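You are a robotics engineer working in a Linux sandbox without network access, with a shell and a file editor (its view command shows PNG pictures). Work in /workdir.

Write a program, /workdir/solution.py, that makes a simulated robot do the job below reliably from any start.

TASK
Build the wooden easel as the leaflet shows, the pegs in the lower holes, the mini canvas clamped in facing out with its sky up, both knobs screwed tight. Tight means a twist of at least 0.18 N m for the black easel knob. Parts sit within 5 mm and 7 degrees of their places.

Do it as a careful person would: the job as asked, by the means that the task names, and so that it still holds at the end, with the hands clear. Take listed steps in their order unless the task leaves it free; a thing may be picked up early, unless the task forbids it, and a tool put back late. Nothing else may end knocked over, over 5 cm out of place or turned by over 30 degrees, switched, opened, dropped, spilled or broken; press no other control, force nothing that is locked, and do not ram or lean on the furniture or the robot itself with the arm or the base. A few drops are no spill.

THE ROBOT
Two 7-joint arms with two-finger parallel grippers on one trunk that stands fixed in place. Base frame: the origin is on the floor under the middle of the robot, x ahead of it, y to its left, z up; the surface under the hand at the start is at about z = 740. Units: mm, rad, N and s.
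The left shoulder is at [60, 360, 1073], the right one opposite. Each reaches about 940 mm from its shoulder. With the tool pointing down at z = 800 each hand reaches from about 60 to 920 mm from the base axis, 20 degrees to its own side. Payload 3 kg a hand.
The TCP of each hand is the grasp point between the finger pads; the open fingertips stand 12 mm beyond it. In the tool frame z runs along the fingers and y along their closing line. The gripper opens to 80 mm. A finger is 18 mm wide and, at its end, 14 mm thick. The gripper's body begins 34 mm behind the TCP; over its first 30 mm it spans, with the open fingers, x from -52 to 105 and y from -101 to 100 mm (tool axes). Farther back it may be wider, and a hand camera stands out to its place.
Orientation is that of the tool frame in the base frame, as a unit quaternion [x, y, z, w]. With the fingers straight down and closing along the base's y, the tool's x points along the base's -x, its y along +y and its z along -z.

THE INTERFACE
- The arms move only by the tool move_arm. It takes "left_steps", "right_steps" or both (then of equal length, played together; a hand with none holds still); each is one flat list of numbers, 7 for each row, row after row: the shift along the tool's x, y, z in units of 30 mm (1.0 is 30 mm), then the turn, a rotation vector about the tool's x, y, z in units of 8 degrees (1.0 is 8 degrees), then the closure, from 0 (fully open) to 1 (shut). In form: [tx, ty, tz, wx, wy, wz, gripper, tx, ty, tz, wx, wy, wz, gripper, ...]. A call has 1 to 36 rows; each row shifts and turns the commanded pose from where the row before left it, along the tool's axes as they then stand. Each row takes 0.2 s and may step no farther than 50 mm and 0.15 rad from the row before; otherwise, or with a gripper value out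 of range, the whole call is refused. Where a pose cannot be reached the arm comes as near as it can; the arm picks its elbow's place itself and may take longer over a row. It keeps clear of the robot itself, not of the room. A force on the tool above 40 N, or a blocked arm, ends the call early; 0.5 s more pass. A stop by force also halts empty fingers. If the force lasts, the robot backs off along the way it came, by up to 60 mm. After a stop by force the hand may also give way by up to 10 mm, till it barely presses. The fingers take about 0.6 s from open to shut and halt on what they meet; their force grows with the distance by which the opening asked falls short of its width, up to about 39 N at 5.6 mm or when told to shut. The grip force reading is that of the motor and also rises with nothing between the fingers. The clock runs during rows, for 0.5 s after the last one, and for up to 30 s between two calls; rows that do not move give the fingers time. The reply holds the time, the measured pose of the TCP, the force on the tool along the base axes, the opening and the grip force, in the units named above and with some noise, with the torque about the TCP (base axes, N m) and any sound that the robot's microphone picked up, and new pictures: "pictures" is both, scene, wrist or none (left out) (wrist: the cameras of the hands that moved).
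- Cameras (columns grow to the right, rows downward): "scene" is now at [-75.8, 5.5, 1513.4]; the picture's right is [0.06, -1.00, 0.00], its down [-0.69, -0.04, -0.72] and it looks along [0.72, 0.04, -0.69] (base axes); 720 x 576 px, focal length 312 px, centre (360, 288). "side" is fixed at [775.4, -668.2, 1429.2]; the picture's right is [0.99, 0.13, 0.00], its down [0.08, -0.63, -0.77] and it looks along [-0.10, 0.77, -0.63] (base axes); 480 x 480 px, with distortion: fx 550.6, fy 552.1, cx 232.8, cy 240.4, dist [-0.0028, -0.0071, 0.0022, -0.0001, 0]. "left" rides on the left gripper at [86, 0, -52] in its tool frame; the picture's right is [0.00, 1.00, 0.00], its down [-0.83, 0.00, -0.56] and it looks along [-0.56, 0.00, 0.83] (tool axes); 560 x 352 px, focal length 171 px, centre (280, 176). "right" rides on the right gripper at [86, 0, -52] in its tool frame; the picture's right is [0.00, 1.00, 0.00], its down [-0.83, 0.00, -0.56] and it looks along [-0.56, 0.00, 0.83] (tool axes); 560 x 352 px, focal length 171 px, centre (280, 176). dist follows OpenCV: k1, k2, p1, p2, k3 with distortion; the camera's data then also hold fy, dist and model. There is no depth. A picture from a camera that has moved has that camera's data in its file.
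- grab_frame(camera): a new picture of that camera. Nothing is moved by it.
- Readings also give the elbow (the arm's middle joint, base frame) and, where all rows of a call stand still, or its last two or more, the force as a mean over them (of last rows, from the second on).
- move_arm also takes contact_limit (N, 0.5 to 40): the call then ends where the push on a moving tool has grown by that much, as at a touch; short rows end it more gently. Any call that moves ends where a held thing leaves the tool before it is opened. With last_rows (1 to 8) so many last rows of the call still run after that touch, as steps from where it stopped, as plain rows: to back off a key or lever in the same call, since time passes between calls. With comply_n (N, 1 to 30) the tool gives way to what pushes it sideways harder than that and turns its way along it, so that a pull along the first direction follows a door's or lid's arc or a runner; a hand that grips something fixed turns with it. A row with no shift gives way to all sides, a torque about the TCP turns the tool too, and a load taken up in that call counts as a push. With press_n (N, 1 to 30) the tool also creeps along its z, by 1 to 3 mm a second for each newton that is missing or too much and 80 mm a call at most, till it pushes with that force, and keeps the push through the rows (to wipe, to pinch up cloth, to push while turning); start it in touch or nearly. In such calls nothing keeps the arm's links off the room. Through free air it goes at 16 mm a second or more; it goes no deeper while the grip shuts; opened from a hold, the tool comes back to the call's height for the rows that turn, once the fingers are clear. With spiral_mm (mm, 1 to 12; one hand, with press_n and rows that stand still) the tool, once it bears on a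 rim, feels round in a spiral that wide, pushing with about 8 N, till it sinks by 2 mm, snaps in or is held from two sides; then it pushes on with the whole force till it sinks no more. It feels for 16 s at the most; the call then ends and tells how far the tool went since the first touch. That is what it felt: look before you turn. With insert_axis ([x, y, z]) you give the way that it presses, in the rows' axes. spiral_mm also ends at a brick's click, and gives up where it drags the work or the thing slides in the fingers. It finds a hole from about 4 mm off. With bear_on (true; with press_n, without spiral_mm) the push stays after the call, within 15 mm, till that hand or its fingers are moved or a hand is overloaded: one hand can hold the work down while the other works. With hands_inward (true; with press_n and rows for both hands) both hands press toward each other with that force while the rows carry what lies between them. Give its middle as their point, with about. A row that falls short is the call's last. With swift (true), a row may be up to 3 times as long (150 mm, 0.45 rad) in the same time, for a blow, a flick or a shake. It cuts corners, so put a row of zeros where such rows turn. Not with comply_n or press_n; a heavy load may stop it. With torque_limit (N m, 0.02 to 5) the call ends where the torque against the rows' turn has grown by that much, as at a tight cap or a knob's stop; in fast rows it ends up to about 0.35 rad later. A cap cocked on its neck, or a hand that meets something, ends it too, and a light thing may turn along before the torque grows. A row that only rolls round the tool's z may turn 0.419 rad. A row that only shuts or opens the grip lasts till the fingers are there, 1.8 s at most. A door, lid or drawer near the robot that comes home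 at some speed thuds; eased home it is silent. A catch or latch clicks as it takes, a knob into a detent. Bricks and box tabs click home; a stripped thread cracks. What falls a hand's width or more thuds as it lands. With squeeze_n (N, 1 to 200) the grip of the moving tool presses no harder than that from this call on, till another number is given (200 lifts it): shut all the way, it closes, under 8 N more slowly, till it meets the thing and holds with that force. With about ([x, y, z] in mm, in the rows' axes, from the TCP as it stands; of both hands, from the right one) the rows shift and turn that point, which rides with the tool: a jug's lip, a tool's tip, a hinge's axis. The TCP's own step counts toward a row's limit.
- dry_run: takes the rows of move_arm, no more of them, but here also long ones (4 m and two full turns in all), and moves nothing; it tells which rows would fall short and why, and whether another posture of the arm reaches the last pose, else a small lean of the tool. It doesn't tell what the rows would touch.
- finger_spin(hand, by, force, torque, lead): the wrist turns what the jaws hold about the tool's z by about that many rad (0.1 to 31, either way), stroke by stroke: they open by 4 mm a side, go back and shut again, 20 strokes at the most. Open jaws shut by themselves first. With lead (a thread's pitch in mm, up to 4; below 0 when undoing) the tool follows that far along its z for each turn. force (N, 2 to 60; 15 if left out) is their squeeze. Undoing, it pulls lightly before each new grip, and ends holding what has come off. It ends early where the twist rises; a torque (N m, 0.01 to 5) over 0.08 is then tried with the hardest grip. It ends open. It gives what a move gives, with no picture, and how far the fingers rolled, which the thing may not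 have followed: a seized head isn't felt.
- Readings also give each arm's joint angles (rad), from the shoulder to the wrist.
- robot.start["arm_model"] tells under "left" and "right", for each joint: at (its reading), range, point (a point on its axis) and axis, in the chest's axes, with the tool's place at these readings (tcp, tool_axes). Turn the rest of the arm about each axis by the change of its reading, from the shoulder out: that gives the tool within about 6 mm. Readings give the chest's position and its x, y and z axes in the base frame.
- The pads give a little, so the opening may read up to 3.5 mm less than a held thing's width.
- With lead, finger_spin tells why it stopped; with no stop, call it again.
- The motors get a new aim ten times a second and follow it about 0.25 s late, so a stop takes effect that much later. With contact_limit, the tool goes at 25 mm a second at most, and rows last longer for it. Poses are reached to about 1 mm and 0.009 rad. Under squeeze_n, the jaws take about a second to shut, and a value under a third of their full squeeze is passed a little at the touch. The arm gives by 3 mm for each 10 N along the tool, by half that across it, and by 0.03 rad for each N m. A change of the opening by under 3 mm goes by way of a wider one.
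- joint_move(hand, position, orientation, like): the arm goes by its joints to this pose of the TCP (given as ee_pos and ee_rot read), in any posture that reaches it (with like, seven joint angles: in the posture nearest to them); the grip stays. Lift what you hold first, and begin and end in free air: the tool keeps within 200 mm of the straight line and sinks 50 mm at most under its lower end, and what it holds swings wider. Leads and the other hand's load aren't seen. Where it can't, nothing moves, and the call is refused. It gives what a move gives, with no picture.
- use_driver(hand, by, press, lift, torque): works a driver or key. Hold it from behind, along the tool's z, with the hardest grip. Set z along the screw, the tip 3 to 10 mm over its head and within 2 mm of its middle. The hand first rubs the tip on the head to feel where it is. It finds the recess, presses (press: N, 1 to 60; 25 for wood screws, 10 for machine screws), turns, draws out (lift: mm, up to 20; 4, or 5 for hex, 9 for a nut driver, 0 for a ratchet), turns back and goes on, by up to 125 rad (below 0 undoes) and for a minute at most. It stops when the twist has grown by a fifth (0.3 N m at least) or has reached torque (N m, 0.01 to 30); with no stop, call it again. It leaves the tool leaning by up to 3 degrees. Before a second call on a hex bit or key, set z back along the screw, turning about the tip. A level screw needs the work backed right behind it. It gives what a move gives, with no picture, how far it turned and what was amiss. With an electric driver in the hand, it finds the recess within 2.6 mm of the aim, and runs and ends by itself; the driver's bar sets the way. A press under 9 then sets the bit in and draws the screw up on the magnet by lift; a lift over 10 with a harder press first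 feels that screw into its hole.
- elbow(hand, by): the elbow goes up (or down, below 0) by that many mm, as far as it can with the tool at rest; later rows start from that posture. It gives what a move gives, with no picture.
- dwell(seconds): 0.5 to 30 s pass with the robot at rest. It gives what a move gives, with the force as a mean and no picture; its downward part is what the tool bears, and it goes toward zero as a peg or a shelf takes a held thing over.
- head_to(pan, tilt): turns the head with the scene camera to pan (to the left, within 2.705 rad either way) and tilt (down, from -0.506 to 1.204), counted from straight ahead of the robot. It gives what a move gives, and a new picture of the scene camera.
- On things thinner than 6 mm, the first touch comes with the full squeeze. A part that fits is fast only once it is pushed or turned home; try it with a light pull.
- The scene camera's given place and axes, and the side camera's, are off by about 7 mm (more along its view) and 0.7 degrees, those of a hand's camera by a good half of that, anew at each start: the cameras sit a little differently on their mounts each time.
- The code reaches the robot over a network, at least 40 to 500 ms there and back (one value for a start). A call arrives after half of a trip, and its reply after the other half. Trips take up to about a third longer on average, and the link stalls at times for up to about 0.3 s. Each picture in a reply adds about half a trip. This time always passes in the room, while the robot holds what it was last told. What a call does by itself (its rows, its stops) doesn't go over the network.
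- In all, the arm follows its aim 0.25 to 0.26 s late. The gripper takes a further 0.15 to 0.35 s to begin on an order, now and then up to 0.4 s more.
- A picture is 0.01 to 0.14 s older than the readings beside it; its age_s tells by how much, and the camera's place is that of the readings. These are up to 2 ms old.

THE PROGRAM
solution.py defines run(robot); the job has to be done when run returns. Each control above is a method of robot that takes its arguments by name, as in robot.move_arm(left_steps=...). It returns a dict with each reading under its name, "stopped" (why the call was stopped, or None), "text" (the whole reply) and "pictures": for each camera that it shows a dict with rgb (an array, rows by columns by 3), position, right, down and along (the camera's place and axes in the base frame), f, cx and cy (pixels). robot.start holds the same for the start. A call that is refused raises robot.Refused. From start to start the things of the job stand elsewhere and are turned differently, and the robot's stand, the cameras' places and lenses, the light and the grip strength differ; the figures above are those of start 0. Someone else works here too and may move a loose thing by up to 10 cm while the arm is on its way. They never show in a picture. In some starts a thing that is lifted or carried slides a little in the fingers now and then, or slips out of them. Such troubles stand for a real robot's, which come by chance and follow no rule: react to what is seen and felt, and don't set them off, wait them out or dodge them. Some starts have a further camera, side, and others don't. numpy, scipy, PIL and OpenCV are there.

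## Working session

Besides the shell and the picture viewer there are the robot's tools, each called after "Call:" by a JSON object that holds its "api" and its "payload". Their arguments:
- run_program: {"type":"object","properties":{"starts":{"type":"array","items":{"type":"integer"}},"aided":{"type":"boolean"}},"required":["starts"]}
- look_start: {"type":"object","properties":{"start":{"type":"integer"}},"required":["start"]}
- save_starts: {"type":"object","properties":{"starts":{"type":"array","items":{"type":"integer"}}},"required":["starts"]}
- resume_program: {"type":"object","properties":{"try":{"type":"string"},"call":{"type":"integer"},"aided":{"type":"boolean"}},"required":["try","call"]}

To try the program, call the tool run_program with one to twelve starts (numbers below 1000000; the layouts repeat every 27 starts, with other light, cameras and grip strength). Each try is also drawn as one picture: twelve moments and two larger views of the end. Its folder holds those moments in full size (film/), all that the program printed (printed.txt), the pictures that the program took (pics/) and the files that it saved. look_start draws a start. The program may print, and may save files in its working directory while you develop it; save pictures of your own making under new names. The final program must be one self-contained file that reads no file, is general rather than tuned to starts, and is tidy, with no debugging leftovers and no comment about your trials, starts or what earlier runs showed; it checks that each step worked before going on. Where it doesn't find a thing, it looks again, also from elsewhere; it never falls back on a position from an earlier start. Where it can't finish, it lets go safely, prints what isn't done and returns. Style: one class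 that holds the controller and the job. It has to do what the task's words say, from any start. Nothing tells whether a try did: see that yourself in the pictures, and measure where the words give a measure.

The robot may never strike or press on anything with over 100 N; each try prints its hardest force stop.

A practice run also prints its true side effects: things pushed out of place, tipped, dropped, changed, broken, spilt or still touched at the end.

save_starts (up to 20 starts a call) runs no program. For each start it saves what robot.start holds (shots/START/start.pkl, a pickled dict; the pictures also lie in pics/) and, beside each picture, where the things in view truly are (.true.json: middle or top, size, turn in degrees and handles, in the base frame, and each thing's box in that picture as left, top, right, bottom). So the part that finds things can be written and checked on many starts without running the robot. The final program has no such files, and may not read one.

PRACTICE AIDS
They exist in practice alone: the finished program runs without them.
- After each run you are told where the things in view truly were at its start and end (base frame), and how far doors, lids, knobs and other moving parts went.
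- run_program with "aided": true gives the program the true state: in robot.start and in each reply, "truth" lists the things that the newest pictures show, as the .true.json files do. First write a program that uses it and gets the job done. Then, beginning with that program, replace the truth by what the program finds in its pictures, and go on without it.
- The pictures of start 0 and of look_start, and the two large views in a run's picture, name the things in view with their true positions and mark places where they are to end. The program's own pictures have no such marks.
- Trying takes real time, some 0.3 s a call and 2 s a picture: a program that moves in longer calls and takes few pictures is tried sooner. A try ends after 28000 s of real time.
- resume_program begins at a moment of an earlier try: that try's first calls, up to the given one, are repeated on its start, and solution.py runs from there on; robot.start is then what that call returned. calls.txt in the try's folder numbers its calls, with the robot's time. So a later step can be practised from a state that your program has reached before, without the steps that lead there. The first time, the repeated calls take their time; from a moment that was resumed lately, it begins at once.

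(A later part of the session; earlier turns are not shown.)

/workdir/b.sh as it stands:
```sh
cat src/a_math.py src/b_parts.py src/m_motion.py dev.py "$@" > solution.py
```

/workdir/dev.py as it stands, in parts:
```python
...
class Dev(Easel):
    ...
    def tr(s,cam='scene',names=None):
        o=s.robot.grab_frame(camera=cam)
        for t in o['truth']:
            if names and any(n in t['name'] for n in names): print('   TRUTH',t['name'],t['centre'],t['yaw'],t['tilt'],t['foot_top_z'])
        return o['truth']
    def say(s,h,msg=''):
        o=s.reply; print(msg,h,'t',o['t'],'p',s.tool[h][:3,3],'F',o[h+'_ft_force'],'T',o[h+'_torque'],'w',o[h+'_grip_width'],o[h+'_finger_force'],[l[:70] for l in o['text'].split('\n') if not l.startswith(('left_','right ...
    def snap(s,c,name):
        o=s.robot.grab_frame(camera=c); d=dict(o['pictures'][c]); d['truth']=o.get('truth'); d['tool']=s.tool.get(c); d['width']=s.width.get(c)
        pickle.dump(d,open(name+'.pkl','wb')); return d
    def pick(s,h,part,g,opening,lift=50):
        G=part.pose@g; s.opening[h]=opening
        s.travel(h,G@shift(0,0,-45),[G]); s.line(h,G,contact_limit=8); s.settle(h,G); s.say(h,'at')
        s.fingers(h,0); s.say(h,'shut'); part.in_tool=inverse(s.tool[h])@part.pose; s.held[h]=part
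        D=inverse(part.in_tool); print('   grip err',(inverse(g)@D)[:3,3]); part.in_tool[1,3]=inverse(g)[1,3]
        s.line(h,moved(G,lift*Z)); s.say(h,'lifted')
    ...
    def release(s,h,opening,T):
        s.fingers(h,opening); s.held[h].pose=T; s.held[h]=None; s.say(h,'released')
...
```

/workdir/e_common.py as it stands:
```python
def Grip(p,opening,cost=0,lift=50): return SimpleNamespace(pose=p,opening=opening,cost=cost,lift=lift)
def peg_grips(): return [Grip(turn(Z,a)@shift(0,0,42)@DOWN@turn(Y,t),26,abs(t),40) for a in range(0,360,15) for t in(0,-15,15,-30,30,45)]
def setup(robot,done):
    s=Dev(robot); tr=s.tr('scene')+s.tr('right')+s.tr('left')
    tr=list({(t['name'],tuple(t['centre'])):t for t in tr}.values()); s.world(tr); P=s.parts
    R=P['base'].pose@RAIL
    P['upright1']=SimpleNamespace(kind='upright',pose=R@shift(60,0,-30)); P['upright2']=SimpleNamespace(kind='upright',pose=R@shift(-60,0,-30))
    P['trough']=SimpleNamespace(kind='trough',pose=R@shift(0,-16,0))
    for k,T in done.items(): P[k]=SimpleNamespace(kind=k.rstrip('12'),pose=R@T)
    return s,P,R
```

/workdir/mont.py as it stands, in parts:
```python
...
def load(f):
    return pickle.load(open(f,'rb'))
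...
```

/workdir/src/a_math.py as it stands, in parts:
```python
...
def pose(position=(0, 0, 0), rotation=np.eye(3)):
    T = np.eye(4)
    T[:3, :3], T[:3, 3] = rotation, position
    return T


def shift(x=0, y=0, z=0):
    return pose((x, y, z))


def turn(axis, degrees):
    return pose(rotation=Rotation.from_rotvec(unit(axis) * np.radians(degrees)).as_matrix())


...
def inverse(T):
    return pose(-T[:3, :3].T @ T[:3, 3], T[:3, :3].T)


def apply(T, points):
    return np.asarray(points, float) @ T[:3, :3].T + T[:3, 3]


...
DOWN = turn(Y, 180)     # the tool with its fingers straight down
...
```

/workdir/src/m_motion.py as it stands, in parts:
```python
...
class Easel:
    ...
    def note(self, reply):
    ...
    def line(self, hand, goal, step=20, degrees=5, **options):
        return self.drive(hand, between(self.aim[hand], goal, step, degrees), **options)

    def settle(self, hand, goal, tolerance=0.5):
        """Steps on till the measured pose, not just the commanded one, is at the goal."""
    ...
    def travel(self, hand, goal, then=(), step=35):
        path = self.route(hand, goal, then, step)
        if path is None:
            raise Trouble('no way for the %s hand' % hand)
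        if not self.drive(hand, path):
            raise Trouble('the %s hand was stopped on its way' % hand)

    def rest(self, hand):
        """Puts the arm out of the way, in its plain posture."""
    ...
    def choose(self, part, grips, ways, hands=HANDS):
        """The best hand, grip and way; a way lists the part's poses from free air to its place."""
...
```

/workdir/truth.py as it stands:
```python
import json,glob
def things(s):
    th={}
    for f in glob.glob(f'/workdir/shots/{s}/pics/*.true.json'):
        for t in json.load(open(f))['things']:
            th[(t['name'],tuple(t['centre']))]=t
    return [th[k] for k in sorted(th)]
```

Call:
{"api": "resume_program", "payload": {"try": "021_start0", "call": 151, "aided": true}}

```text
start 0: the program ran to its end; ended at 507 s after 115 calls; force stops 0; side effects: ez peg0 is still touched; picture: runs/022_start0/film.png
truly, at the start (base frame, mm): easel base middle [800.0, 64.0, 770.0], turned -90.0 degrees; easel upright middle [559.0, 66.0, 748.0], turned 87.0 degrees; ledge peg middle [731.0, -98.0, 764.0], turned -132.0 degrees; easel upright middle [676.0, 37.0, 748.0], turned 91.0 degrees; ledge peg middle [798.0, -120.0, 764.0], turned -162.0 degrees; brush trough middle [586.0, 340.0, 747.0], turned -89.0 degrees; canvas ledge middle [671.0, 336.0, 751.0], turned -90.0 degrees; dark canvas clamp middle [750.0, 328.0, 751.0], turned 83.0 degrees; crown rail middle [908.0, 277.0, 746.0], turned -53.0 degrees; mini canvas middle [755.0, -250.0, 815.0], turned -110.0 degrees; black easel knob middle [612.0, -234.0, 782.0], turned -64.0 degrees; black easel knob middle [633.0, -277.0, 782.0], turned -64.0 degrees; fittings block middle [604.0, -216.0, 760.0], turned -64.0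 degrees; slotted canvas block middle [755.0, -250.0, 757.0], turned -110.0 degrees; black canvas cradle middle [632.0, -467.0, 748.0], turned -90.0 degrees; black canvas cradle middle [632.0, -537.0, 748.0], turned -90.0 degrees
truly, at the end (base frame, mm): easel base middle [609.0, 9.0, 770.0], turned -90.0 degrees; easel upright middle [639.0, 69.0, 895.0], turned -90.0 degrees; ledge peg middle [592.0, -50.0, 833.0], turned -54.0 degrees; easel upright middle [640.0, -51.0, 895.0], turned -90.0 degrees; ledge peg middle [550.0, -400.0, 764.0], turned -162.0 degrees; brush trough middle [607.0, 9.0, 806.0], turned -90.0 degrees; canvas ledge middle [671.0, 336.0, 751.0], turned -90.0 degrees; dark canvas clamp middle [750.0, 328.0, 751.0], turned 83.0 degrees; crown rail middle [873.0, 280.0, 746.0], turned -53.0 degrees; mini canvas middle [755.0, -250.0, 815.0], turned -110.0 degrees; black easel knob middle [612.0, -234.0, 782.0], turned -64.0 degrees; black easel knob middle [633.0, -277.0, 782.0], turned -64.0 degrees; fittings block middle [604.0, -216.0, 760.0], turned -64.0 degrees; slotted canvas block middle [755.0, -250.0, 757.0], turned -110.0 degrees
0 [[ 0.  0.  1.]
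 [ 1.  0. -0.]
 [-0.  1. -0.]]
   grip err [-0.54 -0.73  0.2 ]
MARK
0 0 [ 0.21 -3.16  0.01] [-0.29  4.6   0.36] [-0.1  0.2 -0.6]
0.5 0 [ 0.1  -3.27 -0.03] [0.64 5.19 0.4 ] [0.1 0.1 0. ]
1 0 [ 0.94 -2.94 -0.05] [1.24 0.57 0.1 ] [-0.9  0.   0.4]
1.5 0 [ 0.64 -3.84  0.52] [0.54 3.42 0.27] [ 0.1  0.2 -0.7]
2 0 [ 2.44 -2.93 -0.03] [2.04 0.73 0.51] [-0.3 -0.2  0.1]
-0.5 0 [-0.01 -3.47 -0.24] [-0.76  4.12 -0.63] [-0.4  0.7  0. ]
-1 0 [-1.02 -2.98  0.26] [-1.05  5.16 -0.43] [ 0.   0.3 -0.2]
-1.5 0 [-1.41 -3.47  0.18] [-1.41  4.93  0.22] [ 0.  -0.3 -1. ]
-2 0 [-2.95 -2.64  1.12] [-2.8   0.53  0.85] [-0.2 -0.1 -0.2]
0 0.5 [-0.09 -3.79  0.71] [0.01 2.46 0.39] [0.3 0.8 0.1]
0 1 [ 0.85 -2.99  1.3 ] [0.45 5.17 0.5 ] [ 0.1  0.2 -1.1]
0 1.5 [ 0.1  -3.63  0.94] [-0.2  2.   0.6] [-0.7  0.1 -0.8]
0 2 [-0.8  -3.35  2.76] [-0.68  0.77  2.47] [-1.   0.6  0.1]
0 -0.5 [-0.3  -2.39 -0.68] [ 0.    5.69 -0.47] [ 0.   0.4 -0.6]
0 -1 [ 0.21 -2.63 -1.28] [ 0.35  2.   -1.01] [ 0.1  0.5 -0.9]
0 -1.5 [-0.65 -3.22 -1.74] [-1.05  1.95 -1.13] [-1.3  0.  -0.3]
0 -2 [ 1.05 -3.22 -1.44] [-0.05  1.07 -1.6 ] [1.  0.1 0.4]
   TRUTH easel base [609.0, 9.0, 770.0] -90.0 0 [740.0, 800.0]
   TRUTH ledge peg [592.0, -50.0, 833.0] -54.0 80 [821.0, 846.0]
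   TRUTH ledge peg [550.0, -400.0, 764.0] -162.0 0 [740.0, 788.0]
```

```bash
cd /workdir; cat > e10.py <<'EOF'
def run(robot):
    s,P,R=setup(robot,{}); say=s.say
    P['peg1']=SimpleNamespace(kind='peg',pose=pose((550.3,-330.6,740))); P['peg2']=SimpleNamespace(kind='peg',pose=pose((550.1,-400.3,740)))
    s.say=lambda *a:None
    for n,x in(('peg1',-60),('peg2',60)):
        p=P[n]; S=R@shift(x,20,32)@turn(X,90)
        ways=[[S@turn(Z,a)@shift(0,0,50),S@turn(Z,a)] for a in range(0,360,15)]
        h,g,way=s.choose(p,peg_grips(),ways,['right']); S=way[-1]
        s.pick(h,p,g.pose,26,40)
        s.travel(h,s.at(h,way[0]),[s.at(h,S)],step=25)
        H=R@shift(x,-8,32)
        tip=lambda:(inverse(H)@s.tool[h]@p.in_tool)[:3,3]
        def at(dx,dz,d): return s.at(h,pose(apply(H,(dx,d,dz)),S[:3,:3]))
        for dx,dz in [(0,0)]+[(1.5*np.cos(a),1.5*np.sin(a)) for a in np.arange(6)*np.pi/3]:
            s.line(h,at(dx,dz,-3)); s.settle(h,at(dx,dz,-3),0.4); a=tip()
            s.line(h,s.aim[h]@shift(0,0,10),step=1,contact_limit=3); print(dx,dz,a,tip(),s.force[h])
            if tip()[1]>4: break
            s.line(h,s.aim[h]@shift(0,0,-tip()[1]-3),step=3)
        for k in range(3):
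            s.line(h,s.aim[h]@shift(0,0,31-tip()[1]),step=1.5,contact_limit=3+k); say(h,str(tip()))
            if tip()[1]>27.3: break
        if x==60:
            s.line(h,s.aim[h]@shift(0,0,-6),step=1,contact_limit=2.5); say(h,'pull'+str(tip()))
            s.line(h,s.aim[h]@shift(0,0,31-tip()[1]),step=1.5,contact_limit=3); say(h,str(tip()))
        s.release(h,26,S); s.line(h,s.aim[h]@shift(0,0,-50)); s.snap(h,n+'out'); s.tr('right',['base','peg'])
    s.rest('right'); h='left'; print('MARK pegs')
    u=P['ledge']; S=R@shift(0,-9.5,39)
    gs=[Grip(shift(0,-22.5,29)@DOWN@turn(Z,a),18) for a in(0,180)]
    h,g,way=s.choose(u,gs,[[S@shift(0,0,211),S]],['left'])
    s.pick(h,u,g.pose,18); s.travel(h,s.at(h,way[0]),[s.at(h,S)],step=25); s.snap(h,'ledge_above')
    s.line(h,s.at(h,S@shift(0,0,-3)),step=5,contact_limit=6); say(h,str((inverse(S)@s.tool[h]@u.in_tool)[:3,3]))
    s.release(h,18,S); s.line(h,s.aim[h]@shift(0,0,-220),step=25); s.tr('left',['ledge','base']); s.rest('left'); print('MARK ledge')
    u=P['canvas']; S=R@shift(0,-18,55)
    gs=[Grip(shift(0,0,127-6)@DOWN@turn(Z,a)@turn(Y,t),36,abs(t)) for a in(0,180) for t in (0,20,-20)]
    h,g,way=s.choose(u,gs,[[S@shift(0,-15,40),S@shift(0,0,15),S]],['right']); print(g.cost)
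    s.say=say; s.pick(h,u,g.pose,36); s.travel(h,s.at(h,way[0]),[s.at(h,S)],step=25); s.snap(h,'canvas_above')
    s.line(h,s.at(h,way[1])); s.line(h,s.at(h,S@shift(0,0,-3)),step=2,contact_limit=4); say(h,str((inverse(S)@s.tool[h]@u.in_tool)[:3,3]))
    s.release(h,30,S); s.line(h,s.aim[h]@shift(0,0,-100),step=25); s.tr('right',['canvas','base']); s.rest('right')
EOF
sh b.sh e_common.py e10.py
```

```text
(no output)
```

Call:
{"api": "resume_program", "payload": {"try": "021_start0", "call": 151, "aided": true}}

```text
start 0: the program ran to its end; ended at 514 s after 72 calls; force stops 0; side effects: none; picture: runs/023_start0/film.png
truly, at the start (base frame, mm): easel base middle [800.0, 64.0, 770.0], turned -90.0 degrees; easel upright middle [559.0, 66.0, 748.0], turned 87.0 degrees; ledge peg middle [731.0, -98.0, 764.0], turned -132.0 degrees; easel upright middle [676.0, 37.0, 748.0], turned 91.0 degrees; ledge peg middle [798.0, -120.0, 764.0], turned -162.0 degrees; brush trough middle [586.0, 340.0, 747.0], turned -89.0 degrees; canvas ledge middle [671.0, 336.0, 751.0], turned -90.0 degrees; dark canvas clamp middle [750.0, 328.0, 751.0], turned 83.0 degrees; crown rail middle [908.0, 277.0, 746.0], turned -53.0 degrees; mini canvas middle [755.0, -250.0, 815.0], turned -110.0 degrees; black easel knob middle [612.0, -234.0, 782.0], turned -64.0 degrees; black easel knob middle [633.0, -277.0, 782.0], turned -64.0 degrees; fittings block middle [604.0, -216.0, 760.0], turned -64.0 degrees; slotted canvas block middle [755.0, -250.0, 757.0], turned -110.0 degrees; black canvas cradle middle [632.0, -467.0, 748.0], turned -90.0 degrees; black canvas cradle middle [632.0, -537.0, 748.0], turned -90.0 degrees
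truly, at the end (base frame, mm): easel base middle [609.0, 9.0, 770.0], turned -90.0 degrees; easel upright middle [637.0, 70.0, 895.0], turned -90.0 degrees; ledge peg middle [622.0, 69.0, 828.0], turned -90.0 degrees; easel upright middle [638.0, -50.0, 895.0], turned -90.0 degrees; brush trough middle [607.0, 9.0, 806.0], turned -90.0 degrees; canvas ledge middle [620.0, 9.0, 847.0], turned -90.0 degrees; dark canvas clamp middle [750.0, 328.0, 751.0], turned 83.0 degrees; crown rail middle [873.0, 280.0, 746.0], turned -53.0 degrees; mini canvas middle [624.0, 8.0, 915.0], turned -90.0 degrees; black easel knob middle [612.0, -234.0, 782.0], turned -64.0 degrees; black easel knob middle [633.0, -277.0, 782.0], turned -64.0 degrees; black canvas cradle middle [632.0, -467.0, 748.0], turned -90.0 degrees; black canvas cradle middle [632.0, -537.0, 748.0], turned -90.0 degrees; fittings block middle [604.0, -216.0, 760.0], turned -64.0 degrees; long molding middle [595.0, -693.0, 757.0], turned -90.0 degrees
[605.1  68.5 831.3] F [-1.9, 0.1, -0.9] T [0.04, -0.01, 0.02] w 13.2 38.7 ['stopped in row 17 (right hand): the force on the tool changed by as mu']
   TRUTH easel base [609.0, 9.0, 770.0] -90.0 0 [740.0, 800.0]
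   TRUTH ledge peg [622.0, 68.0, 829.0] -91.0 83 [819.0, 839.0]
   TRUTH ledge peg [550.0, -400.0, 764.0] -162.0 0 [740.0, 788.0]
   grip err [-0.24 -0.21 -0.  ]
0 0 [ 0.64 -1.97 -0.08] [-0.06  7.72  0.7 ] [-0.3 -0.1 -0.4]
[-0.16 28.52  0.32] right t 416.7 p [605.4 -50.9 831.6] F [-0.8, 0.1, 0.6] T [0.02, -0.02, -0.01] w 13.1 38.9 ['stopped in row 16 (right hand): the force on the tool changed by as mu']
pull[ 0.14 22.18  0.01] right t 419.0 p [599.1 -51.2 832.4] F [-0.8, -0.9, 0.0] T [0.0, -0.01, 0.03] w 13.1 38.7 []
[ 0.44 28.57  0.63] right t 421.1 p [605.5 -51.5 831.9] F [-1.6, -0.8, -0.7] T [-0.02, -0.01, 0.02] w 13.1 38.8 ['stopped in row 6 (right hand): the force on the tool changed by as muc']
   TRUTH easel base [609.0, 9.0, 770.0] -90.0 0 [740.0, 800.0]
   TRUTH ledge peg [622.0, 68.0, 829.0] -91.0 83 [819.0, 839.0]
   TRUTH ledge peg [623.0, -51.0, 829.0] -81.0 84 [816.0, 841.0]
MARK pegs
   grip err [ 0.5 -0.6 -0. ]
[ 0.12 -0.47 -1.45] left t 469.4 p [600.6   9.4 867.5] F [0.1, 0.4, 3.7] T [-0.05, -0.06, 0.0] w 9.0 38.7 []
   TRUTH easel base [609.0, 9.0, 770.0] -90.0 0 [740.0, 800.0]
   TRUTH ledge peg [622.0, 69.0, 828.0] -90.0 85 [819.0, 838.0]
   TRUTH ledge peg [623.0, -50.0, 828.0] -82.0 85 [816.0, 840.0]
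   TRUTH canvas ledge [621.0, 9.0, 847.0] -90.0 13 [829.0, 864.0]
MARK ledge
0
at right t 490.4 p [ 755.4 -250.   872.6] F [-0.7, 0.6, -0.3] T [-0.02, 0.02, 0.01] w 36.1 0.0 []
shut right t 491.9 p [ 755.3 -250.   872.7] F [0.2, 0.8, -0.5] T [0.02, -0.03, -0.04] w 15.7 39.2 []
   grip err [-0.1  -0.28  0.3 ]
lifted right t 493.5 p [ 755.  -250.   923.1] F [-1.0, 0.8, -0.4] T [-0.02, -0.04, -0.03] w 15.7 38.9 []
[ 0.51  0.03 -0.94] right t 505.3 p [632.6   8.5 971.8] F [-0.7, -0.4, -0.2] T [0.04, 0.01, -0.02] w 15.7 39.1 ['stopped in row 9 (right hand): the force on the tool changed by as muc']
released right t 506.8 p [632.6   8.5 971.7] F [-1.2, -0.2, -0.2] T [-0.02, -0.01, 0.0] w 31.0 0.1 []
   TRUTH easel base [609.0, 9.0, 770.0] -90.0 0 [740.0, 800.0]
   TRUTH canvas ledge [620.0, 9.0, 847.0] -90.0 10 [831.0, 863.0]
   TRUTH dark canvas clamp [750.0, 328.0, 751.0] 83.0 0 [740.0, 763.0]
   TRUTH mini canvas [624.0, 8.0, 915.0] -90.0 10 [851.0, 979.0]
   TRUTH slotted canvas block [755.0, -250.0, 757.0] -110.0 0 [740.0, 774.0]
```

```bash
cd /workdir; tail -2 runs/023_start0/calls.txt; cat > e11.py <<'EOF'
def run(robot):
    s,P,R=setup(robot,{'peg1':shift(60,20,32)@turn(X,90),'peg2':shift(-60,20,32)@turn(X,90),'ledge':shift(0,-9.5,39),'canvas':shift(0,-18,55)}); say=s.say
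    s.say=lambda *a:None
    rel=lambda:str((inverse(S)@s.tool[h]@u.in_tool)[:3,3])
    u=P['clamp']; S=R@shift(0,-9.5,175)
    gs=[Grip(shift(0,0,19)@DOWN@turn(Z,a),66) for a in(0,180)]
    h,g,way=s.choose(u,gs,[[S@shift(0,0,70),S]],['left'])
    s.pick(h,u,g.pose,66); s.travel(h,s.at(h,way[0]),[s.at(h,S)],step=25); s.snap(h,'clamp_above')
    s.line(h,s.at(h,S@shift(0,0,-4)),step=3,contact_limit=6); say(h,rel())
    s.release(h,66,S); s.line(h,s.aim[h]@shift(0,0,-80),step=25); s.tr('left',['clamp','canvas','upright','base']); s.snap(h,'clamp_in'); print('MARK clamp')
    u=P['crown']; S=R@shift(0,0,206)
    gs=[Grip(shift(x,0,12*np.cos(np.radians(t))+9*abs(np.sin(np.radians(t)))+1.2)@DOWN@turn(Z,a)@turn(Y,t),40,abs(t)+abs(x)) for a in(0,180) for t in(0,20,-20,35,-35) for x in(0,25,-25)]
    ways=[[S@turn(Z,a)@shift(0,0,40),S@turn(Z,a)] for a in(0,180)]
    h,g,way=s.choose(u,gs,ways,['left']); S=way[-1]; print(g.cost,g.pose)
    s.pick(h,u,g.pose,40); s.travel(h,s.at(h,way[0]),[s.at(h,S)],step=25); s.snap(h,'crown_above'); print('MARK crown')
    s.tr('left',['crown','upright'])
    for dx,dy in [(0,0),(0,1.2),(0,-1.2),(1.2,0),(-1.2,0),(0,2.4),(0,-2.4),(0,3.6),(0,-3.6)]:
        G=s.at(h,S@shift(dx,dy,27)); s.line(h,G); s.settle(h,G,0.4); a=rel()
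        s.line(h,s.aim[h]@inverse(s.at(h,S))@s.at(h,S@shift(0,0,-10)),step=1,contact_limit=3); print(dx,dy,a,rel(),s.force[h])
        if (inverse(S)@s.tool[h]@u.in_tool)[2,3]<20: break
    s.line(h,s.at(h,S@shift(dx,dy,-3)),step=2,contact_limit=6); say(h,rel())
    s.release(h,40,S); s.line(h,s.aim[h]@shift(0,0,-60),step=25); s.tr('left',['crown','upright','base']); s.snap(h,'crown_in'); s.rest('left')
EOF
sh b.sh e_common.py e11.py
```

```text
222 509.1 s grab_frame
223 513.5 s move_arm
```

Call:
{"api": "resume_program", "payload": {"try": "023_start0", "call": 223, "aided": true}}

```text
start 0: the program ran to its end; ended at 592 s after 36 calls; force stops 0; side effects: none; picture: runs/024_start0/film.png
truly, at the start (base frame, mm): easel base middle [800.0, 64.0, 770.0], turned -90.0 degrees; easel upright middle [559.0, 66.0, 748.0], turned 87.0 degrees; ledge peg middle [731.0, -98.0, 764.0], turned -132.0 degrees; easel upright middle [676.0, 37.0, 748.0], turned 91.0 degrees; ledge peg middle [798.0, -120.0, 764.0], turned -162.0 degrees; brush trough middle [586.0, 340.0, 747.0], turned -89.0 degrees; canvas ledge middle [671.0, 336.0, 751.0], turned -90.0 degrees; dark canvas clamp middle [750.0, 328.0, 751.0], turned 83.0 degrees; crown rail middle [908.0, 277.0, 746.0], turned -53.0 degrees; mini canvas middle [755.0, -250.0, 815.0], turned -110.0 degrees; black easel knob middle [612.0, -234.0, 782.0], turned -64.0 degrees; black easel knob middle [633.0, -277.0, 782.0], turned -64.0 degrees; fittings block middle [604.0, -216.0, 760.0], turned -64.0 degrees; slotted canvas block middle [755.0, -250.0, 757.0], turned -110.0 degrees; black canvas cradle middle [632.0, -467.0, 748.0], turned -90.0 degrees; black canvas cradle middle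 [632.0, -537.0, 748.0], turned -90.0 degrees
truly, at the end (base frame, mm): easel base middle [609.0, 9.0, 770.0], turned -90.0 degrees; easel upright middle [639.0, 69.0, 895.0], turned -90.0 degrees; ledge peg middle [622.0, 70.0, 828.0], turned -91.0 degrees; easel upright middle [639.0, -51.0, 895.0], turned -90.0 degrees; brush trough middle [607.0, 9.0, 806.0], turned -90.0 degrees; canvas ledge middle [621.0, 9.0, 847.0], turned -90.0 degrees; dark canvas clamp middle [645.0, 9.0, 981.0], turned -90.0 degrees; crown rail middle [658.0, 8.0, 1005.0], turned -90.0 degrees; mini canvas middle [626.0, 8.0, 915.0], turned -90.0 degrees; black easel knob middle [612.0, -234.0, 782.0], turned -64.0 degrees; black easel knob middle [633.0, -277.0, 782.0], turned -64.0 degrees; black canvas cradle middle [632.0, -467.0, 748.0], turned -90.0 degrees; black canvas cradle middle [632.0, -537.0, 748.0], turned -90.0 degrees; fittings block middle [604.0, -216.0, 760.0], turned -64.0 degrees; long molding middle [595.0, -693.0, 757.0], turned -90.0 degrees
   grip err [-0.81 -0.    0.5 ]
[-0.1   0.75 -0.59] left t 547.6 p [645.9   8.3 987.9] F [1.0, -0.9, 1.1] T [-0.06, 0.03, 0.0] w 52.4 38.4 ['stopped in row 25 (left hand): the force on the tool changed by as muc']
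   TRUTH easel base [609.0, 9.0, 770.0] -90.0 0 [740.0, 800.0]
   TRUTH easel upright [639.0, 70.0, 895.0] -90.0 10 [766.0, 1024.0]
   TRUTH easel upright [639.0, -50.0, 895.0] -90.0 10 [766.0, 1024.0]
   TRUTH canvas ledge [621.0, 9.0, 847.0] -90.0 11 [830.0, 863.0]
   TRUTH dark canvas clamp [645.0, 9.0, 981.0] -90.0 11 [964.0, 997.0]
   TRUTH mini canvas [625.0, 8.0, 915.0] -90.0 11 [851.0, 979.0]
   TRUTH black canvas cradle [632.0, -467.0, 748.0] -90.0 0 [740.0, 756.0]
   TRUTH black canvas cradle [632.0, -537.0, 748.0] -90.0 0 [740.0, 756.0]
   TRUTH slotted canvas block [755.0, -250.0, 757.0] -110.0 0 [740.0, 774.0]
MARK clamp
20 [[-0.94  0.    0.34  0.  ]
 [ 0.    1.    0.    0.  ]
 [-0.34  0.   -0.94 15.55]
 [ 0.    0.    0.    1.  ]]
   grip err [-0.06  0.44  0.08]
MARK crown
   TRUTH easel upright [639.0, 70.0, 895.0] -90.0 10 [766.0, 1024.0]
   TRUTH easel upright [639.0, -50.0, 895.0] -90.0 10 [766.0, 1024.0]
   TRUTH crown rail [664.0, 10.0, 1045.0] -90.0 10 [1036.0, 1053.0]
0 0 [-0.08  0.03 26.89] [ 0.42 -0.26 17.59] [0.  0.1 1.1]
[0.54 0.44 0.26] left t 581.8 p [ 660.     8.4 1014.7] F [0.0, 0.1, 0.4] T [-0.09, -0.03, 0.02] w 22.9 39.0 ['stopped in row 11 (left hand): the force on the tool changed by as muc']
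   TRUTH easel base [609.0, 9.0, 770.0] -90.0 0 [740.0, 800.0]
   TRUTH easel upright [639.0, 69.0, 895.0] -90.0 10 [766.0, 1024.0]
   TRUTH easel upright [639.0, -51.0, 895.0] -90.0 10 [766.0, 1024.0]
   TRUTH crown rail [658.0, 8.0, 1005.0] -90.0 10 [997.0, 1013.0]
```

```bash
cd /workdir; tail -1 runs/024_start0/calls.txt; cat > e12.py <<'EOF'
DONE={'peg1':shift(60,20,32)@turn(X,90),'peg2':shift(-60,20,32)@turn(X,90),'ledge':shift(0,-9.5,39),'canvas':shift(0,-18,55),'clamp':shift(0,-9.5,175),'crown':shift(0,0,206)}
def run(robot):
    s,P,R=setup(robot,DONE); say=s.say
    s.say=lambda *a:None
    rel=lambda:str((inverse(S)@s.tool[h]@u.in_tool)[:3,3])
    u=P['knob1']; S=R@shift(60,0,218)
    gs=[Grip(turn(Z,a)@shift(0,0,16)@DOWN,40) for a in range(0,360,45)]
    h,g,way=s.choose(u,gs,[[S@turn(Z,a)@shift(0,0,35),S@turn(Z,a)] for a in range(0,360,30)],['right']); S=way[-1]
    s.say=say;s.pick(h,u,g.pose,40); s.travel(h,s.at(h,way[0]),[s.at(h,S)],step=25); s.snap(h,'knob_above'); print(s.joints[h])
    G=s.at(h,S@shift(0,0,15)); s.line(h,G); s.settle(h,G,0.4); print('MARK')
    s.line(h,s.aim[h]@shift(0,0,16),step=1,contact_limit=3); say(h,rel())
    for i in range(3):
        o=s.note(robot.finger_spin(hand=h,by=12,force=15,torque=0.25,lead=1.0)); print(o['text'].split('\n')[0], [k for k in o if not k.startswith(('left','right'))]); say(h,rel()); s.tr('right',['knob','base'])
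EOF
sh b.sh e_common.py e12.py
```

```text
259 592.2 s joint_move
```

Call:
{"api": "resume_program", "payload": {"try": "024_start0", "call": 259, "aided": true}}

```text
start 0: the program ran to its end; ended at 773 s after 23 calls; force stops 0; side effects: none; picture: runs/025_start0/film.png
truly, at the start (base frame, mm): easel base middle [800.0, 64.0, 770.0], turned -90.0 degrees; easel upright middle [559.0, 66.0, 748.0], turned 87.0 degrees; ledge peg middle [731.0, -98.0, 764.0], turned -132.0 degrees; easel upright middle [676.0, 37.0, 748.0], turned 91.0 degrees; ledge peg middle [798.0, -120.0, 764.0], turned -162.0 degrees; brush trough middle [586.0, 340.0, 747.0], turned -89.0 degrees; canvas ledge middle [671.0, 336.0, 751.0], turned -90.0 degrees; dark canvas clamp middle [750.0, 328.0, 751.0], turned 83.0 degrees; crown rail middle [908.0, 277.0, 746.0], turned -53.0 degrees; mini canvas middle [755.0, -250.0, 815.0], turned -110.0 degrees; black easel knob middle [612.0, -234.0, 782.0], turned -64.0 degrees; black easel knob middle [633.0, -277.0, 782.0], turned -64.0 degrees; fittings block middle [604.0, -216.0, 760.0], turned -64.0 degrees; slotted canvas block middle [755.0, -250.0, 757.0], turned -110.0 degrees; black canvas cradle middle [632.0, -467.0, 748.0], turned -90.0 degrees; black canvas cradle middle [632.0, -537.0, 748.0], turned -90.0 degrees
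truly, at the end (base frame, mm): easel base middle [609.0, 9.0, 770.0], turned -90.0 degrees; easel upright middle [639.0, 70.0, 895.0], turned -90.0 degrees; easel upright middle [637.0, -50.0, 895.0], turned -91.0 degrees; brush trough middle [607.0, 9.0, 806.0], turned -90.0 degrees; canvas ledge middle [620.0, 10.0, 847.0], turned -91.0 degrees; dark canvas clamp middle [643.0, 10.0, 981.0], turned -91.0 degrees; crown rail middle [658.0, 10.0, 1005.0], turned -92.0 degrees; mini canvas middle [624.0, 8.0, 915.0], turned -91.0 degrees; black easel knob middle [658.0, -49.0, 1022.0], turned 19.0 degrees; black easel knob middle [633.0, -277.0, 782.0], turned -64.0 degrees; fittings block middle [604.0, -216.0, 760.0], turned -64.0 degrees; slotted canvas block middle [755.0, -250.0, 757.0], turned -110.0 degrees; leaflet middle [1054.0, -45.0, 873.0], turned -94.0 degrees
at right t 607.4 p [ 611.7 -233.4  788.4] F [-0.5, 0.1, -0.6] T [0.0, -0.01, -0.02] w 39.9 0.1 []
shut right t 608.9 p [ 611.6 -233.4  788.3] F [0.0, -0.4, -0.3] T [-0.01, -0.02, 0.02] w 27.2 39.1 []
   grip err [-0.71  0.1  -0.3 ]
lifted right t 610.5 p [ 612.5 -233.9  837.7] F [0.4, -0.5, 0.1] T [0.03, -0.01, -0.01] w 27.2 39.2 []
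[ 0.4   0.55  0.07  1.29  0.04  1.46 -1.12]
MARK
[-0.54 -0.05  6.36] right t 623.4 p [ 662.8  -49.7 1033.4] F [-0.3, -0.1, -0.1] T [0.03, 0.0, -0.01] w 26.9 39.3 ['stopped in row 12 (right hand): the force on the tool changed by as mu']
t: 666.5 ['stopped', 'text', 't', 'chest position', 'chest axes', 'head pan, tilt', 'fingers rolled', 'strokes', 'truth', 'pictures']
[-2.95 -1.67  3.78] right t 666.5 p [ 661.   -48.7 1031.1] F [-0.1, -0.3, 0.1] T [0.0, -0.01, -0.01] w 42.4 0.0 ['fingers rolled: 12.008', 'strokes: 5']
   TRUTH easel base [609.0, 9.0, 770.0] -90.0 0 [740.0, 800.0]
   TRUTH black easel knob [660.0, -49.0, 1025.0] -56.0 10 [1012.0, 1038.0]
   TRUTH black easel knob [633.0, -277.0, 782.0] -64.0 0 [772.0, 792.0]
t: 719.0 ['stopped', 'text', 't', 'chest position', 'chest axes', 'head pan, tilt', 'fingers rolled', 'strokes', 'truth', 'pictures']
[-2.89 -3.43  2.29] right t 719.0 p [ 659.2  -48.6 1029.9] F [0.5, -0.1, -0.1] T [0.01, -0.01, 0.01] w 42.6 0.0 ['fingers rolled: 12.008', 'strokes: 5']
   TRUTH easel base [609.0, 9.0, 770.0] -90.0 0 [740.0, 800.0]
   TRUTH black easel knob [659.0, -48.0, 1024.0] -21.0 9 [1011.0, 1037.0]
   TRUTH black easel knob [633.0, -277.0, 782.0] -64.0 0 [772.0, 792.0]
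t: 772.2 ['stopped', 'text', 't', 'chest position', 'chest axes', 'head pan, tilt', 'fingers rolled', 'strokes', 'truth', 'pictures']
[-2.29 -4.21  0.63] right t 772.2 p [ 658.2  -48.9 1028.4] F [-0.2, 0.3, -0.4] T [0.03, 0.0, 0.04] w 43.1 0.0 ['fingers rolled: 12.008', 'strokes: 5']
   TRUTH easel base [609.0, 9.0, 770.0] -90.0 0 [740.0, 800.0]
   TRUTH black easel knob [658.0, -49.0, 1022.0] 19.0 9 [1009.0, 1035.0]
   TRUTH black easel knob [633.0, -277.0, 782.0] -64.0 0 [772.0, 792.0]
```

```bash
cd /workdir && tail -1 runs/025_start0/calls.txt; cat > e13.py <<'EOF'
def run(robot):
    s=Dev(robot); h='right'
    for i in range(3):
        o=s.note(robot.finger_spin(hand=h,by=12,force=15,torque=0.25,lead=1.0)); print([l for l in o['text'].split('\n') if not l.startswith(('left','chest','head'))],o['stopped'],[k for k in o if not k.startswith(('left','right'))]); s.tr('right',['knob','base'])
EOF
sh b.sh e13.py
```

```text
282 772.6 s grab_frame
```

Call:
{"api": "resume_program", "payload": {"try": "025_start0", "call": 281, "aided": true}}

```text
start 0: the program ran to its end; ended at 830 s after 6 calls; force stops 0; side effects: none; picture: runs/026_start0/film.png
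truly, at the start (base frame, mm): easel base middle [800.0, 64.0, 770.0], turned -90.0 degrees; easel upright middle [559.0, 66.0, 748.0], turned 87.0 degrees; ledge peg middle [731.0, -98.0, 764.0], turned -132.0 degrees; easel upright middle [676.0, 37.0, 748.0], turned 91.0 degrees; ledge peg middle [798.0, -120.0, 764.0], turned -162.0 degrees; brush trough middle [586.0, 340.0, 747.0], turned -89.0 degrees; canvas ledge middle [671.0, 336.0, 751.0], turned -90.0 degrees; dark canvas clamp middle [750.0, 328.0, 751.0], turned 83.0 degrees; crown rail middle [908.0, 277.0, 746.0], turned -53.0 degrees; mini canvas middle [755.0, -250.0, 815.0], turned -110.0 degrees; black easel knob middle [612.0, -234.0, 782.0], turned -64.0 degrees; black easel knob middle [633.0, -277.0, 782.0], turned -64.0 degrees; fittings block middle [604.0, -216.0, 760.0], turned -64.0 degrees; slotted canvas block middle [755.0, -250.0, 757.0], turned -110.0 degrees; black canvas cradle middle [632.0, -467.0, 748.0], turned -90.0 degrees; black canvas cradle middle [632.0, -537.0, 748.0], turned -90.0 degrees
truly, at the end (base frame, mm): easel base middle [609.0, 9.0, 770.0], turned -90.0 degrees; easel upright middle [639.0, 70.0, 895.0], turned -90.0 degrees; easel upright middle [637.0, -51.0, 895.0], turned -91.0 degrees; brush trough middle [606.0, 9.0, 806.0], turned -90.0 degrees; canvas ledge middle [620.0, 9.0, 847.0], turned -90.0 degrees; dark canvas clamp middle [643.0, 10.0, 981.0], turned -92.0 degrees; crown rail middle [657.0, 9.0, 1006.0], turned -91.0 degrees; mini canvas middle [624.0, 8.0, 915.0], turned -91.0 degrees; black easel knob middle [657.0, -51.0, 1022.0], turned -118.0 degrees; black easel knob middle [633.0, -277.0, 782.0], turned -64.0 degrees; fittings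 block middle [604.0, -216.0, 760.0], turned -64.0 degrees; slotted canvas block middle [755.0, -250.0, 757.0], turned -110.0 degrees; leaflet middle [1054.0, -45.0, 873.0], turned -94.0 degrees
-0.6, -0.2, -0.4]', 'right_mean force: [0.18, -0.07, 0.25]', 'right_torque: [-0.01, 0.03, 0.02]', 'right_grip_width: 42.5', 'right_finger_force: 0.2', 'right_joint angles: [0.206, 0.534, 0.326, 1.431, -0.079, 1.337, -0.853]', 'right_elbow: [278.0, -290.7, 1300.4]', 'fingers rolled: 2.653', 'strokes: 3', 'stopped: the twist at the wrist rose to the torque asked for'] the twist at the wrist rose to the torque asked for ['stopped', 'text', 't', 'chest position', 'chest axes', 'head pan, tilt', 'fingers rolled', 'strokes', 'truth', 'pictures']
   TRUTH easel base [609.0, 9.0, 770.0] -90.0 0 [740.0, 800.0]
   TRUTH black easel knob [657.0, -51.0, 1022.0] -119.0 9 [1009.0, 1034.0]
   TRUTH black easel knob [633.0, -277.0, 782.0] -64.0 0 [772.0, 792.0]
['t: 812.2', 'right_ee_pos: [658.0, -50.5, 1027.7]', 'right_ee_rot: [-0.563, 0.823, 0.045, -0.062]', 'right_ft_force: [-0.7, -0.8, -0.5]', 'right_mean force: [-0.13, 0.0, -0.06]', 'right_torque: [0.0, -0.02, 0.0]', 'right_grip_width: 41.6', 'right_finger_force: 0.1', 'right_joint angles: [0.229, 0.527, 0.297, 1.436, -0.072, 1.33, -0.682]', 'right_elbow: [277.1, -283.2, 1306.2]', 'fingers rolled: 0.035', 'strokes: 2', 'stopped: the twist at the wrist rose to the torque asked for'] the twist at the wrist rose to the torque asked for ['stopped', 'text', 't', 'chest position', 'chest axes', 'head pan, tilt', 'fingers rolled', 'strokes', 'truth', 'pictures']
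   TRUTH easel base [609.0, 9.0, 770.0] -90.0 0 [740.0, 800.0]
   TRUTH black easel knob [661.0, -50.0, 1021.0] -117.0 10 [1008.0, 1034.0]
   TRUTH black easel knob [633.0, -277.0, 782.0] -64.0 0 [772.0, 792.0]
['t: 829.1', 'right_ee_pos: [657.6, -50.5, 1027.6]', 'right_ee_rot: [-0.597, 0.799, 0.048, -0.062]', 'right_ft_force: [-0.2, 0.0, -0.4]', 'right_mean force: [0.14, 0.0, 0.06]', 'right_torque: [-0.06, 0.02, -0.04]', 'right_grip_width: 42.8', 'right_finger_force: 0.0', 'right_joint angles: [0.22, 0.529, 0.309, 1.435, -0.08, 1.335, -0.759]', 'right_elbow: [276.8, -283.7, 1306.5]', 'fingers rolled: 0.803', 'strokes: 2', 'stopped: the twist at the wrist rose to the torque asked for'] the twist at the wrist rose to the torque asked for ['stopped', 'text', 't', 'chest position', 'chest axes', 'head pan, tilt', 'fingers rolled', 'strokes', 'truth', 'pictures']
   TRUTH easel base [609.0, 9.0, 770.0] -90.0 0 [740.0, 800.0]
   TRUTH black easel knob [657.0, -51.0, 1022.0] -118.0 9 [1009.0, 1034.0]
   TRUTH black easel knob [633.0, -277.0, 782.0] -64.0 0 [772.0, 792.0]
```

```bash
cd /workdir; ls runs/026_start0 runs/026_start0/film; head -c 600 runs/026_start0/printed.txt
```

```text
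runs/026_start0:
calls.txt
film
film.png
pics
printed.txt
solution.py

runs/026_start0/film:
00_590s.png
01_623s.png
02_623s.png
03_666s.png
04_666s.png
05_719s.png
06_719s.png
07_772s.png
08_772s.png
09_829s.png
10_829s.png
11_830s.png
['t: 798.9', 'right_ee_pos: [657.9, -50.0, 1027.8]', 'right_ee_rot: [-0.633, 0.77, 0.055, -0.058]', 'right_ft_force: [-0.6, -0.2, -0.4]', 'right_mean force: [0.18, -0.07, 0.25]', 'right_torque: [-0.01, 0.03, 0.02]', 'right_grip_width: 42.5', 'right_finger_force: 0.2', 'right_joint angles: [0.206, 0.534, 0.326, 1.431, -0.079, 1.337, -0.853]', 'right_elbow: [278.0, -290.7, 1300.4]', 'fingers rolled: 2.653', 'strokes: 3', 'stopped: the twist at the wrist rose to the torque asked for'] the twist at the wrist rose to the torque asked for ['stopped', 'text', 't', 'chest position', 'chest axes', 'hea
```

View /workdir/runs/026_start0/film.png

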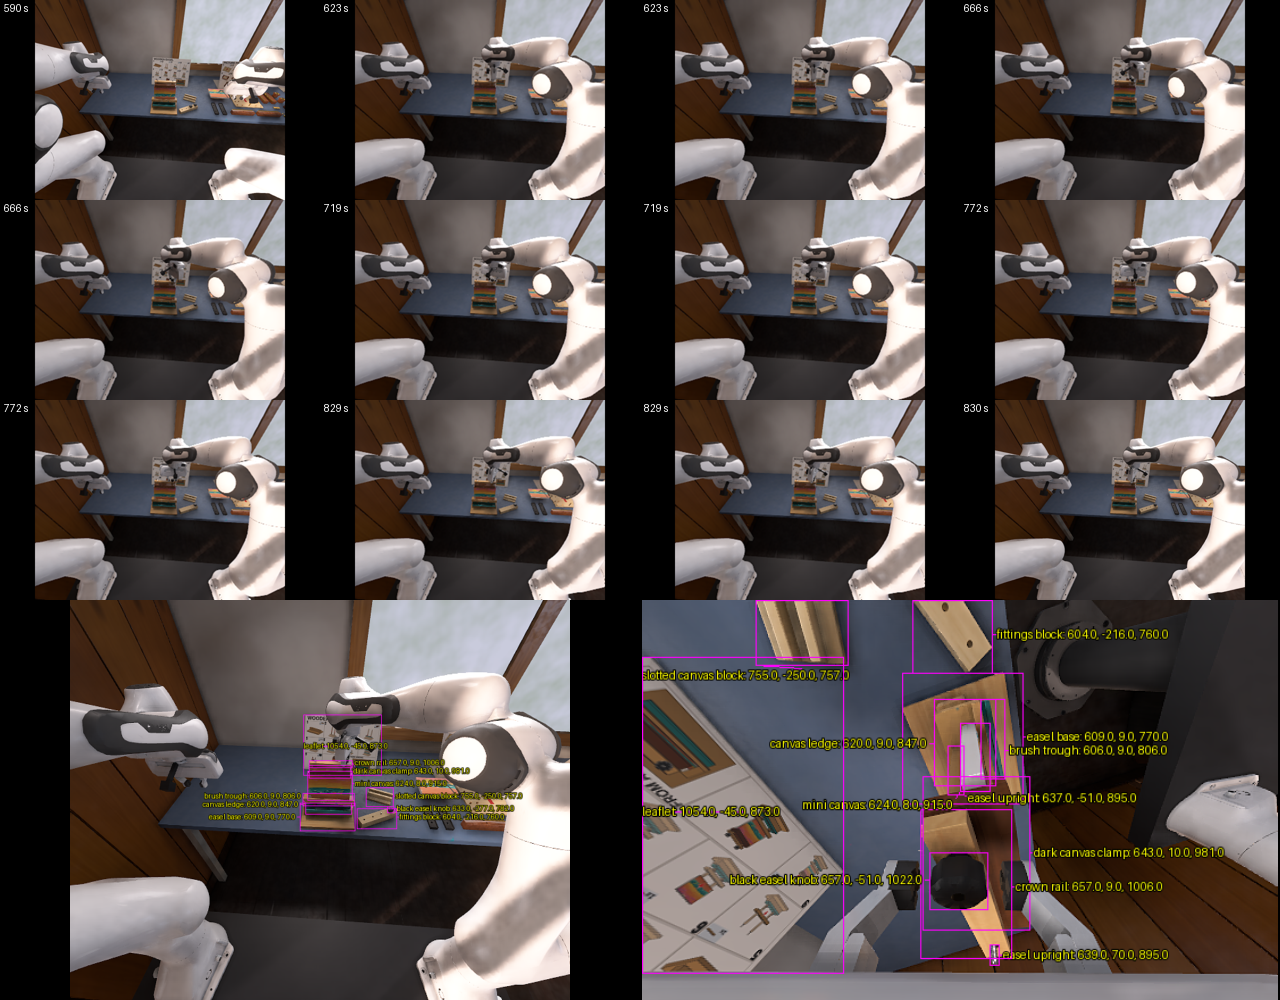

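```bash
cd /workdir && cat mont.py geo.py; python - <<'EOF'
import cv2,numpy as np,pickle
from truth import things
ims=[]
for L in range(0,27,1):
    st=pickle.load(open(f'shots/{L}/start.pkl','rb')); h='left' if L%2 else 'right'
    ims.append(cv2.resize(st['pictures'][h]['rgb'][::-1,::-1,::-1],None,fx=.68,fy=.68,interpolation=cv2.INTER_AREA))
print({t['foot_top_z'][0] for L in range(27) for t in things(L) if t['name']=='easel base'})
cv2.imwrite('v/m.png',np.vstack([np.hstack(ims[i:i+5]) for i in range(0,25,5)]))
EOF
```

```text
import pickle,cv2,numpy as np,sys,glob
def load(f):
    return pickle.load(open(f,'rb'))
def mont(files,out='v/a.png',cols=3,scale=1,flip=True,crop=None):
    ims=[]
    for f in files:
        im=load(f)['rgb'] if f.endswith('.pkl') else cv2.imread(f)[...,::-1]
        if flip: im=im[::-1,::-1]
        if crop: im=im[crop[1]:crop[3],crop[0]:crop[2]]
        im=cv2.resize(np.ascontiguousarray(im),None,fx=scale,fy=scale,interpolation=cv2.INTER_CUBIC)
        cv2.putText(im,f.split('/')[-1][:-4],(4,14),0,0.5,(255,255,0),1); ims.append(im)
    H=max(i.shape[0] for i in ims); W=max(i.shape[1] for i in ims)
    ims=[cv2.copyMakeBorder(i,0,H-i.shape[0],0,W-i.shape[1],0) for i in ims]
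    while len(ims)%cols: ims.append(ims[0]*0)
    cv2.imwrite(out,np.vstack([np.hstack(ims[i:i+cols]) for i in range(0,len(ims),cols)])[...,::-1])
import numpy as np, cv2, pickle
from scipy.spatial.transform import Rotation as Rot
from scipy.optimize import least_squares
from lib0 import *
def T(R=np.eye(3),p=(0,0,0)):
    M=np.eye(4); M[:3,:3]=R; M[:3,3]=p; return M
def ap(M,P): return P@M[:3,:3].T+M[:3,3]
def ex(v): return T(Rot.from_rotvec(v[3:]).as_matrix(),v[:3])
def boxedges(lo,hi):
    C=np.array([[x,y,z] for x in(lo[0],hi[0]) for y in(lo[1],hi[1]) for z in(lo[2],hi[2])],float)
    return [(C[i],C[j]) for i in range(8) for j in range(i) if i^j in(1,2,4)]
def loop(P):
    P=np.array(P,float); return [(P[i],P[(i+1)%len(P)]) for i in range(len(P))]
def prism(prof,L):
    a=[(-L/2,y,z) for y,z in prof]; b=[(L/2,y,z) for y,z in prof]
    return loop(a)+loop(b)+[(np.array(p,float),np.array(q,float)) for p,q in zip(a,b)]
def rect(cx,cy,z,a,b): return loop([(cx-a/2,cy-b/2,z),(cx+a/2,cy-b/2,z),(cx+a/2,cy+b/2,z),(cx-a/2,cy+b/2,z)])
def circ(c,r,u,v,n=12):
    t=np.arange(n)*2*np.pi/n; return loop(np.array(c)+r/np.cos(np.pi/n)**0.67*(np.outer(np.cos(t),u)+np.outer(np.sin(t),v)))
def tr(M,E): return [(ap(M,a),ap(M,b)) for a,b in E]
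I=np.eye(4)
def hidden(P,c,solids,eps=0.4):
    h=np.zeros(len(P),bool)
    for M,lo,hi in solids:
        Mi=np.linalg.inv(M); o=ap(Mi,c); d=ap(Mi,P)-o; d[np.abs(d)<1e-9]=1e-9
        a=(np.array(lo)+eps-o)/d; b=(np.array(hi)-eps-o)/d
        t0=np.minimum(a,b).max(1); t1=np.maximum(a,b).min(1)
        h|=(t0<t1)&(t0<1)&(t1>0)
    return h
def camT(d):
    R=np.c_[d['right'],d['down'],d['along']]; U,_,V=np.linalg.svd(R); return T(U@V,d['position'])
MOUNT=T(CAMR,CAMP)
def handsolids(w):
    S=[(I,(-21,-104,-110),(21,104,-32))]
    for s in(1,-1):
        for lo,hi,z0,z1 in((w/2-2,w/2+17,-11,14),(w/2+2,w/2+24,-22,-9),(w/2+8,w/2+30,-36,-18)):
            a,b=sorted((s*lo,s*hi)); S.append((I,(-13,a,z0),(13,b,z1)))
    return S
def project(d,C,P):
    Q=ap(np.linalg.inv(C),P); z=np.maximum(Q[:,2],1e-3)
    return np.c_[d['cx']-.5+d['f']*Q[:,0]/z,d['cy']-.5+d['f']*Q[:,1]/z]
def measure(img,uv,n,R):
    s=np.arange(-R-1.5,R+1.6,0.5); t=np.c_[-n[:,1],n[:,0]]
    prof=0
    for k in(-1,0,1):
        m=(uv[:,None]+s[None,:,None]*n[:,None]+k*t[:,None]).astype(np.float32)
        prof=prof+cv2.remap(img,m[...,0],m[...,1],cv2.INTER_CUBIC)/3
    g=np.linalg.norm(prof[:,2:]-prof[:,:-2],axis=2); s=s[1:-1]
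    pk=(g[:,1:-1]>=g[:,:-2])&(g[:,1:-1]>g[:,2:])
    sc=np.where(pk,np.sqrt(g[:,1:-1])*np.exp(-0.5*(s[1:-1]/R*1.3)**2),0); i=sc.argmax(1)+1; r=np.arange(len(g))
    a,b,c=g[r,i-1],g[r,i],g[r,i+1]
    return s[i]+0.25*(a-c)/np.minimum(a-2*b+c,-1e-6),np.where(sc.max(1)>0,b,0)
{740.0}
```

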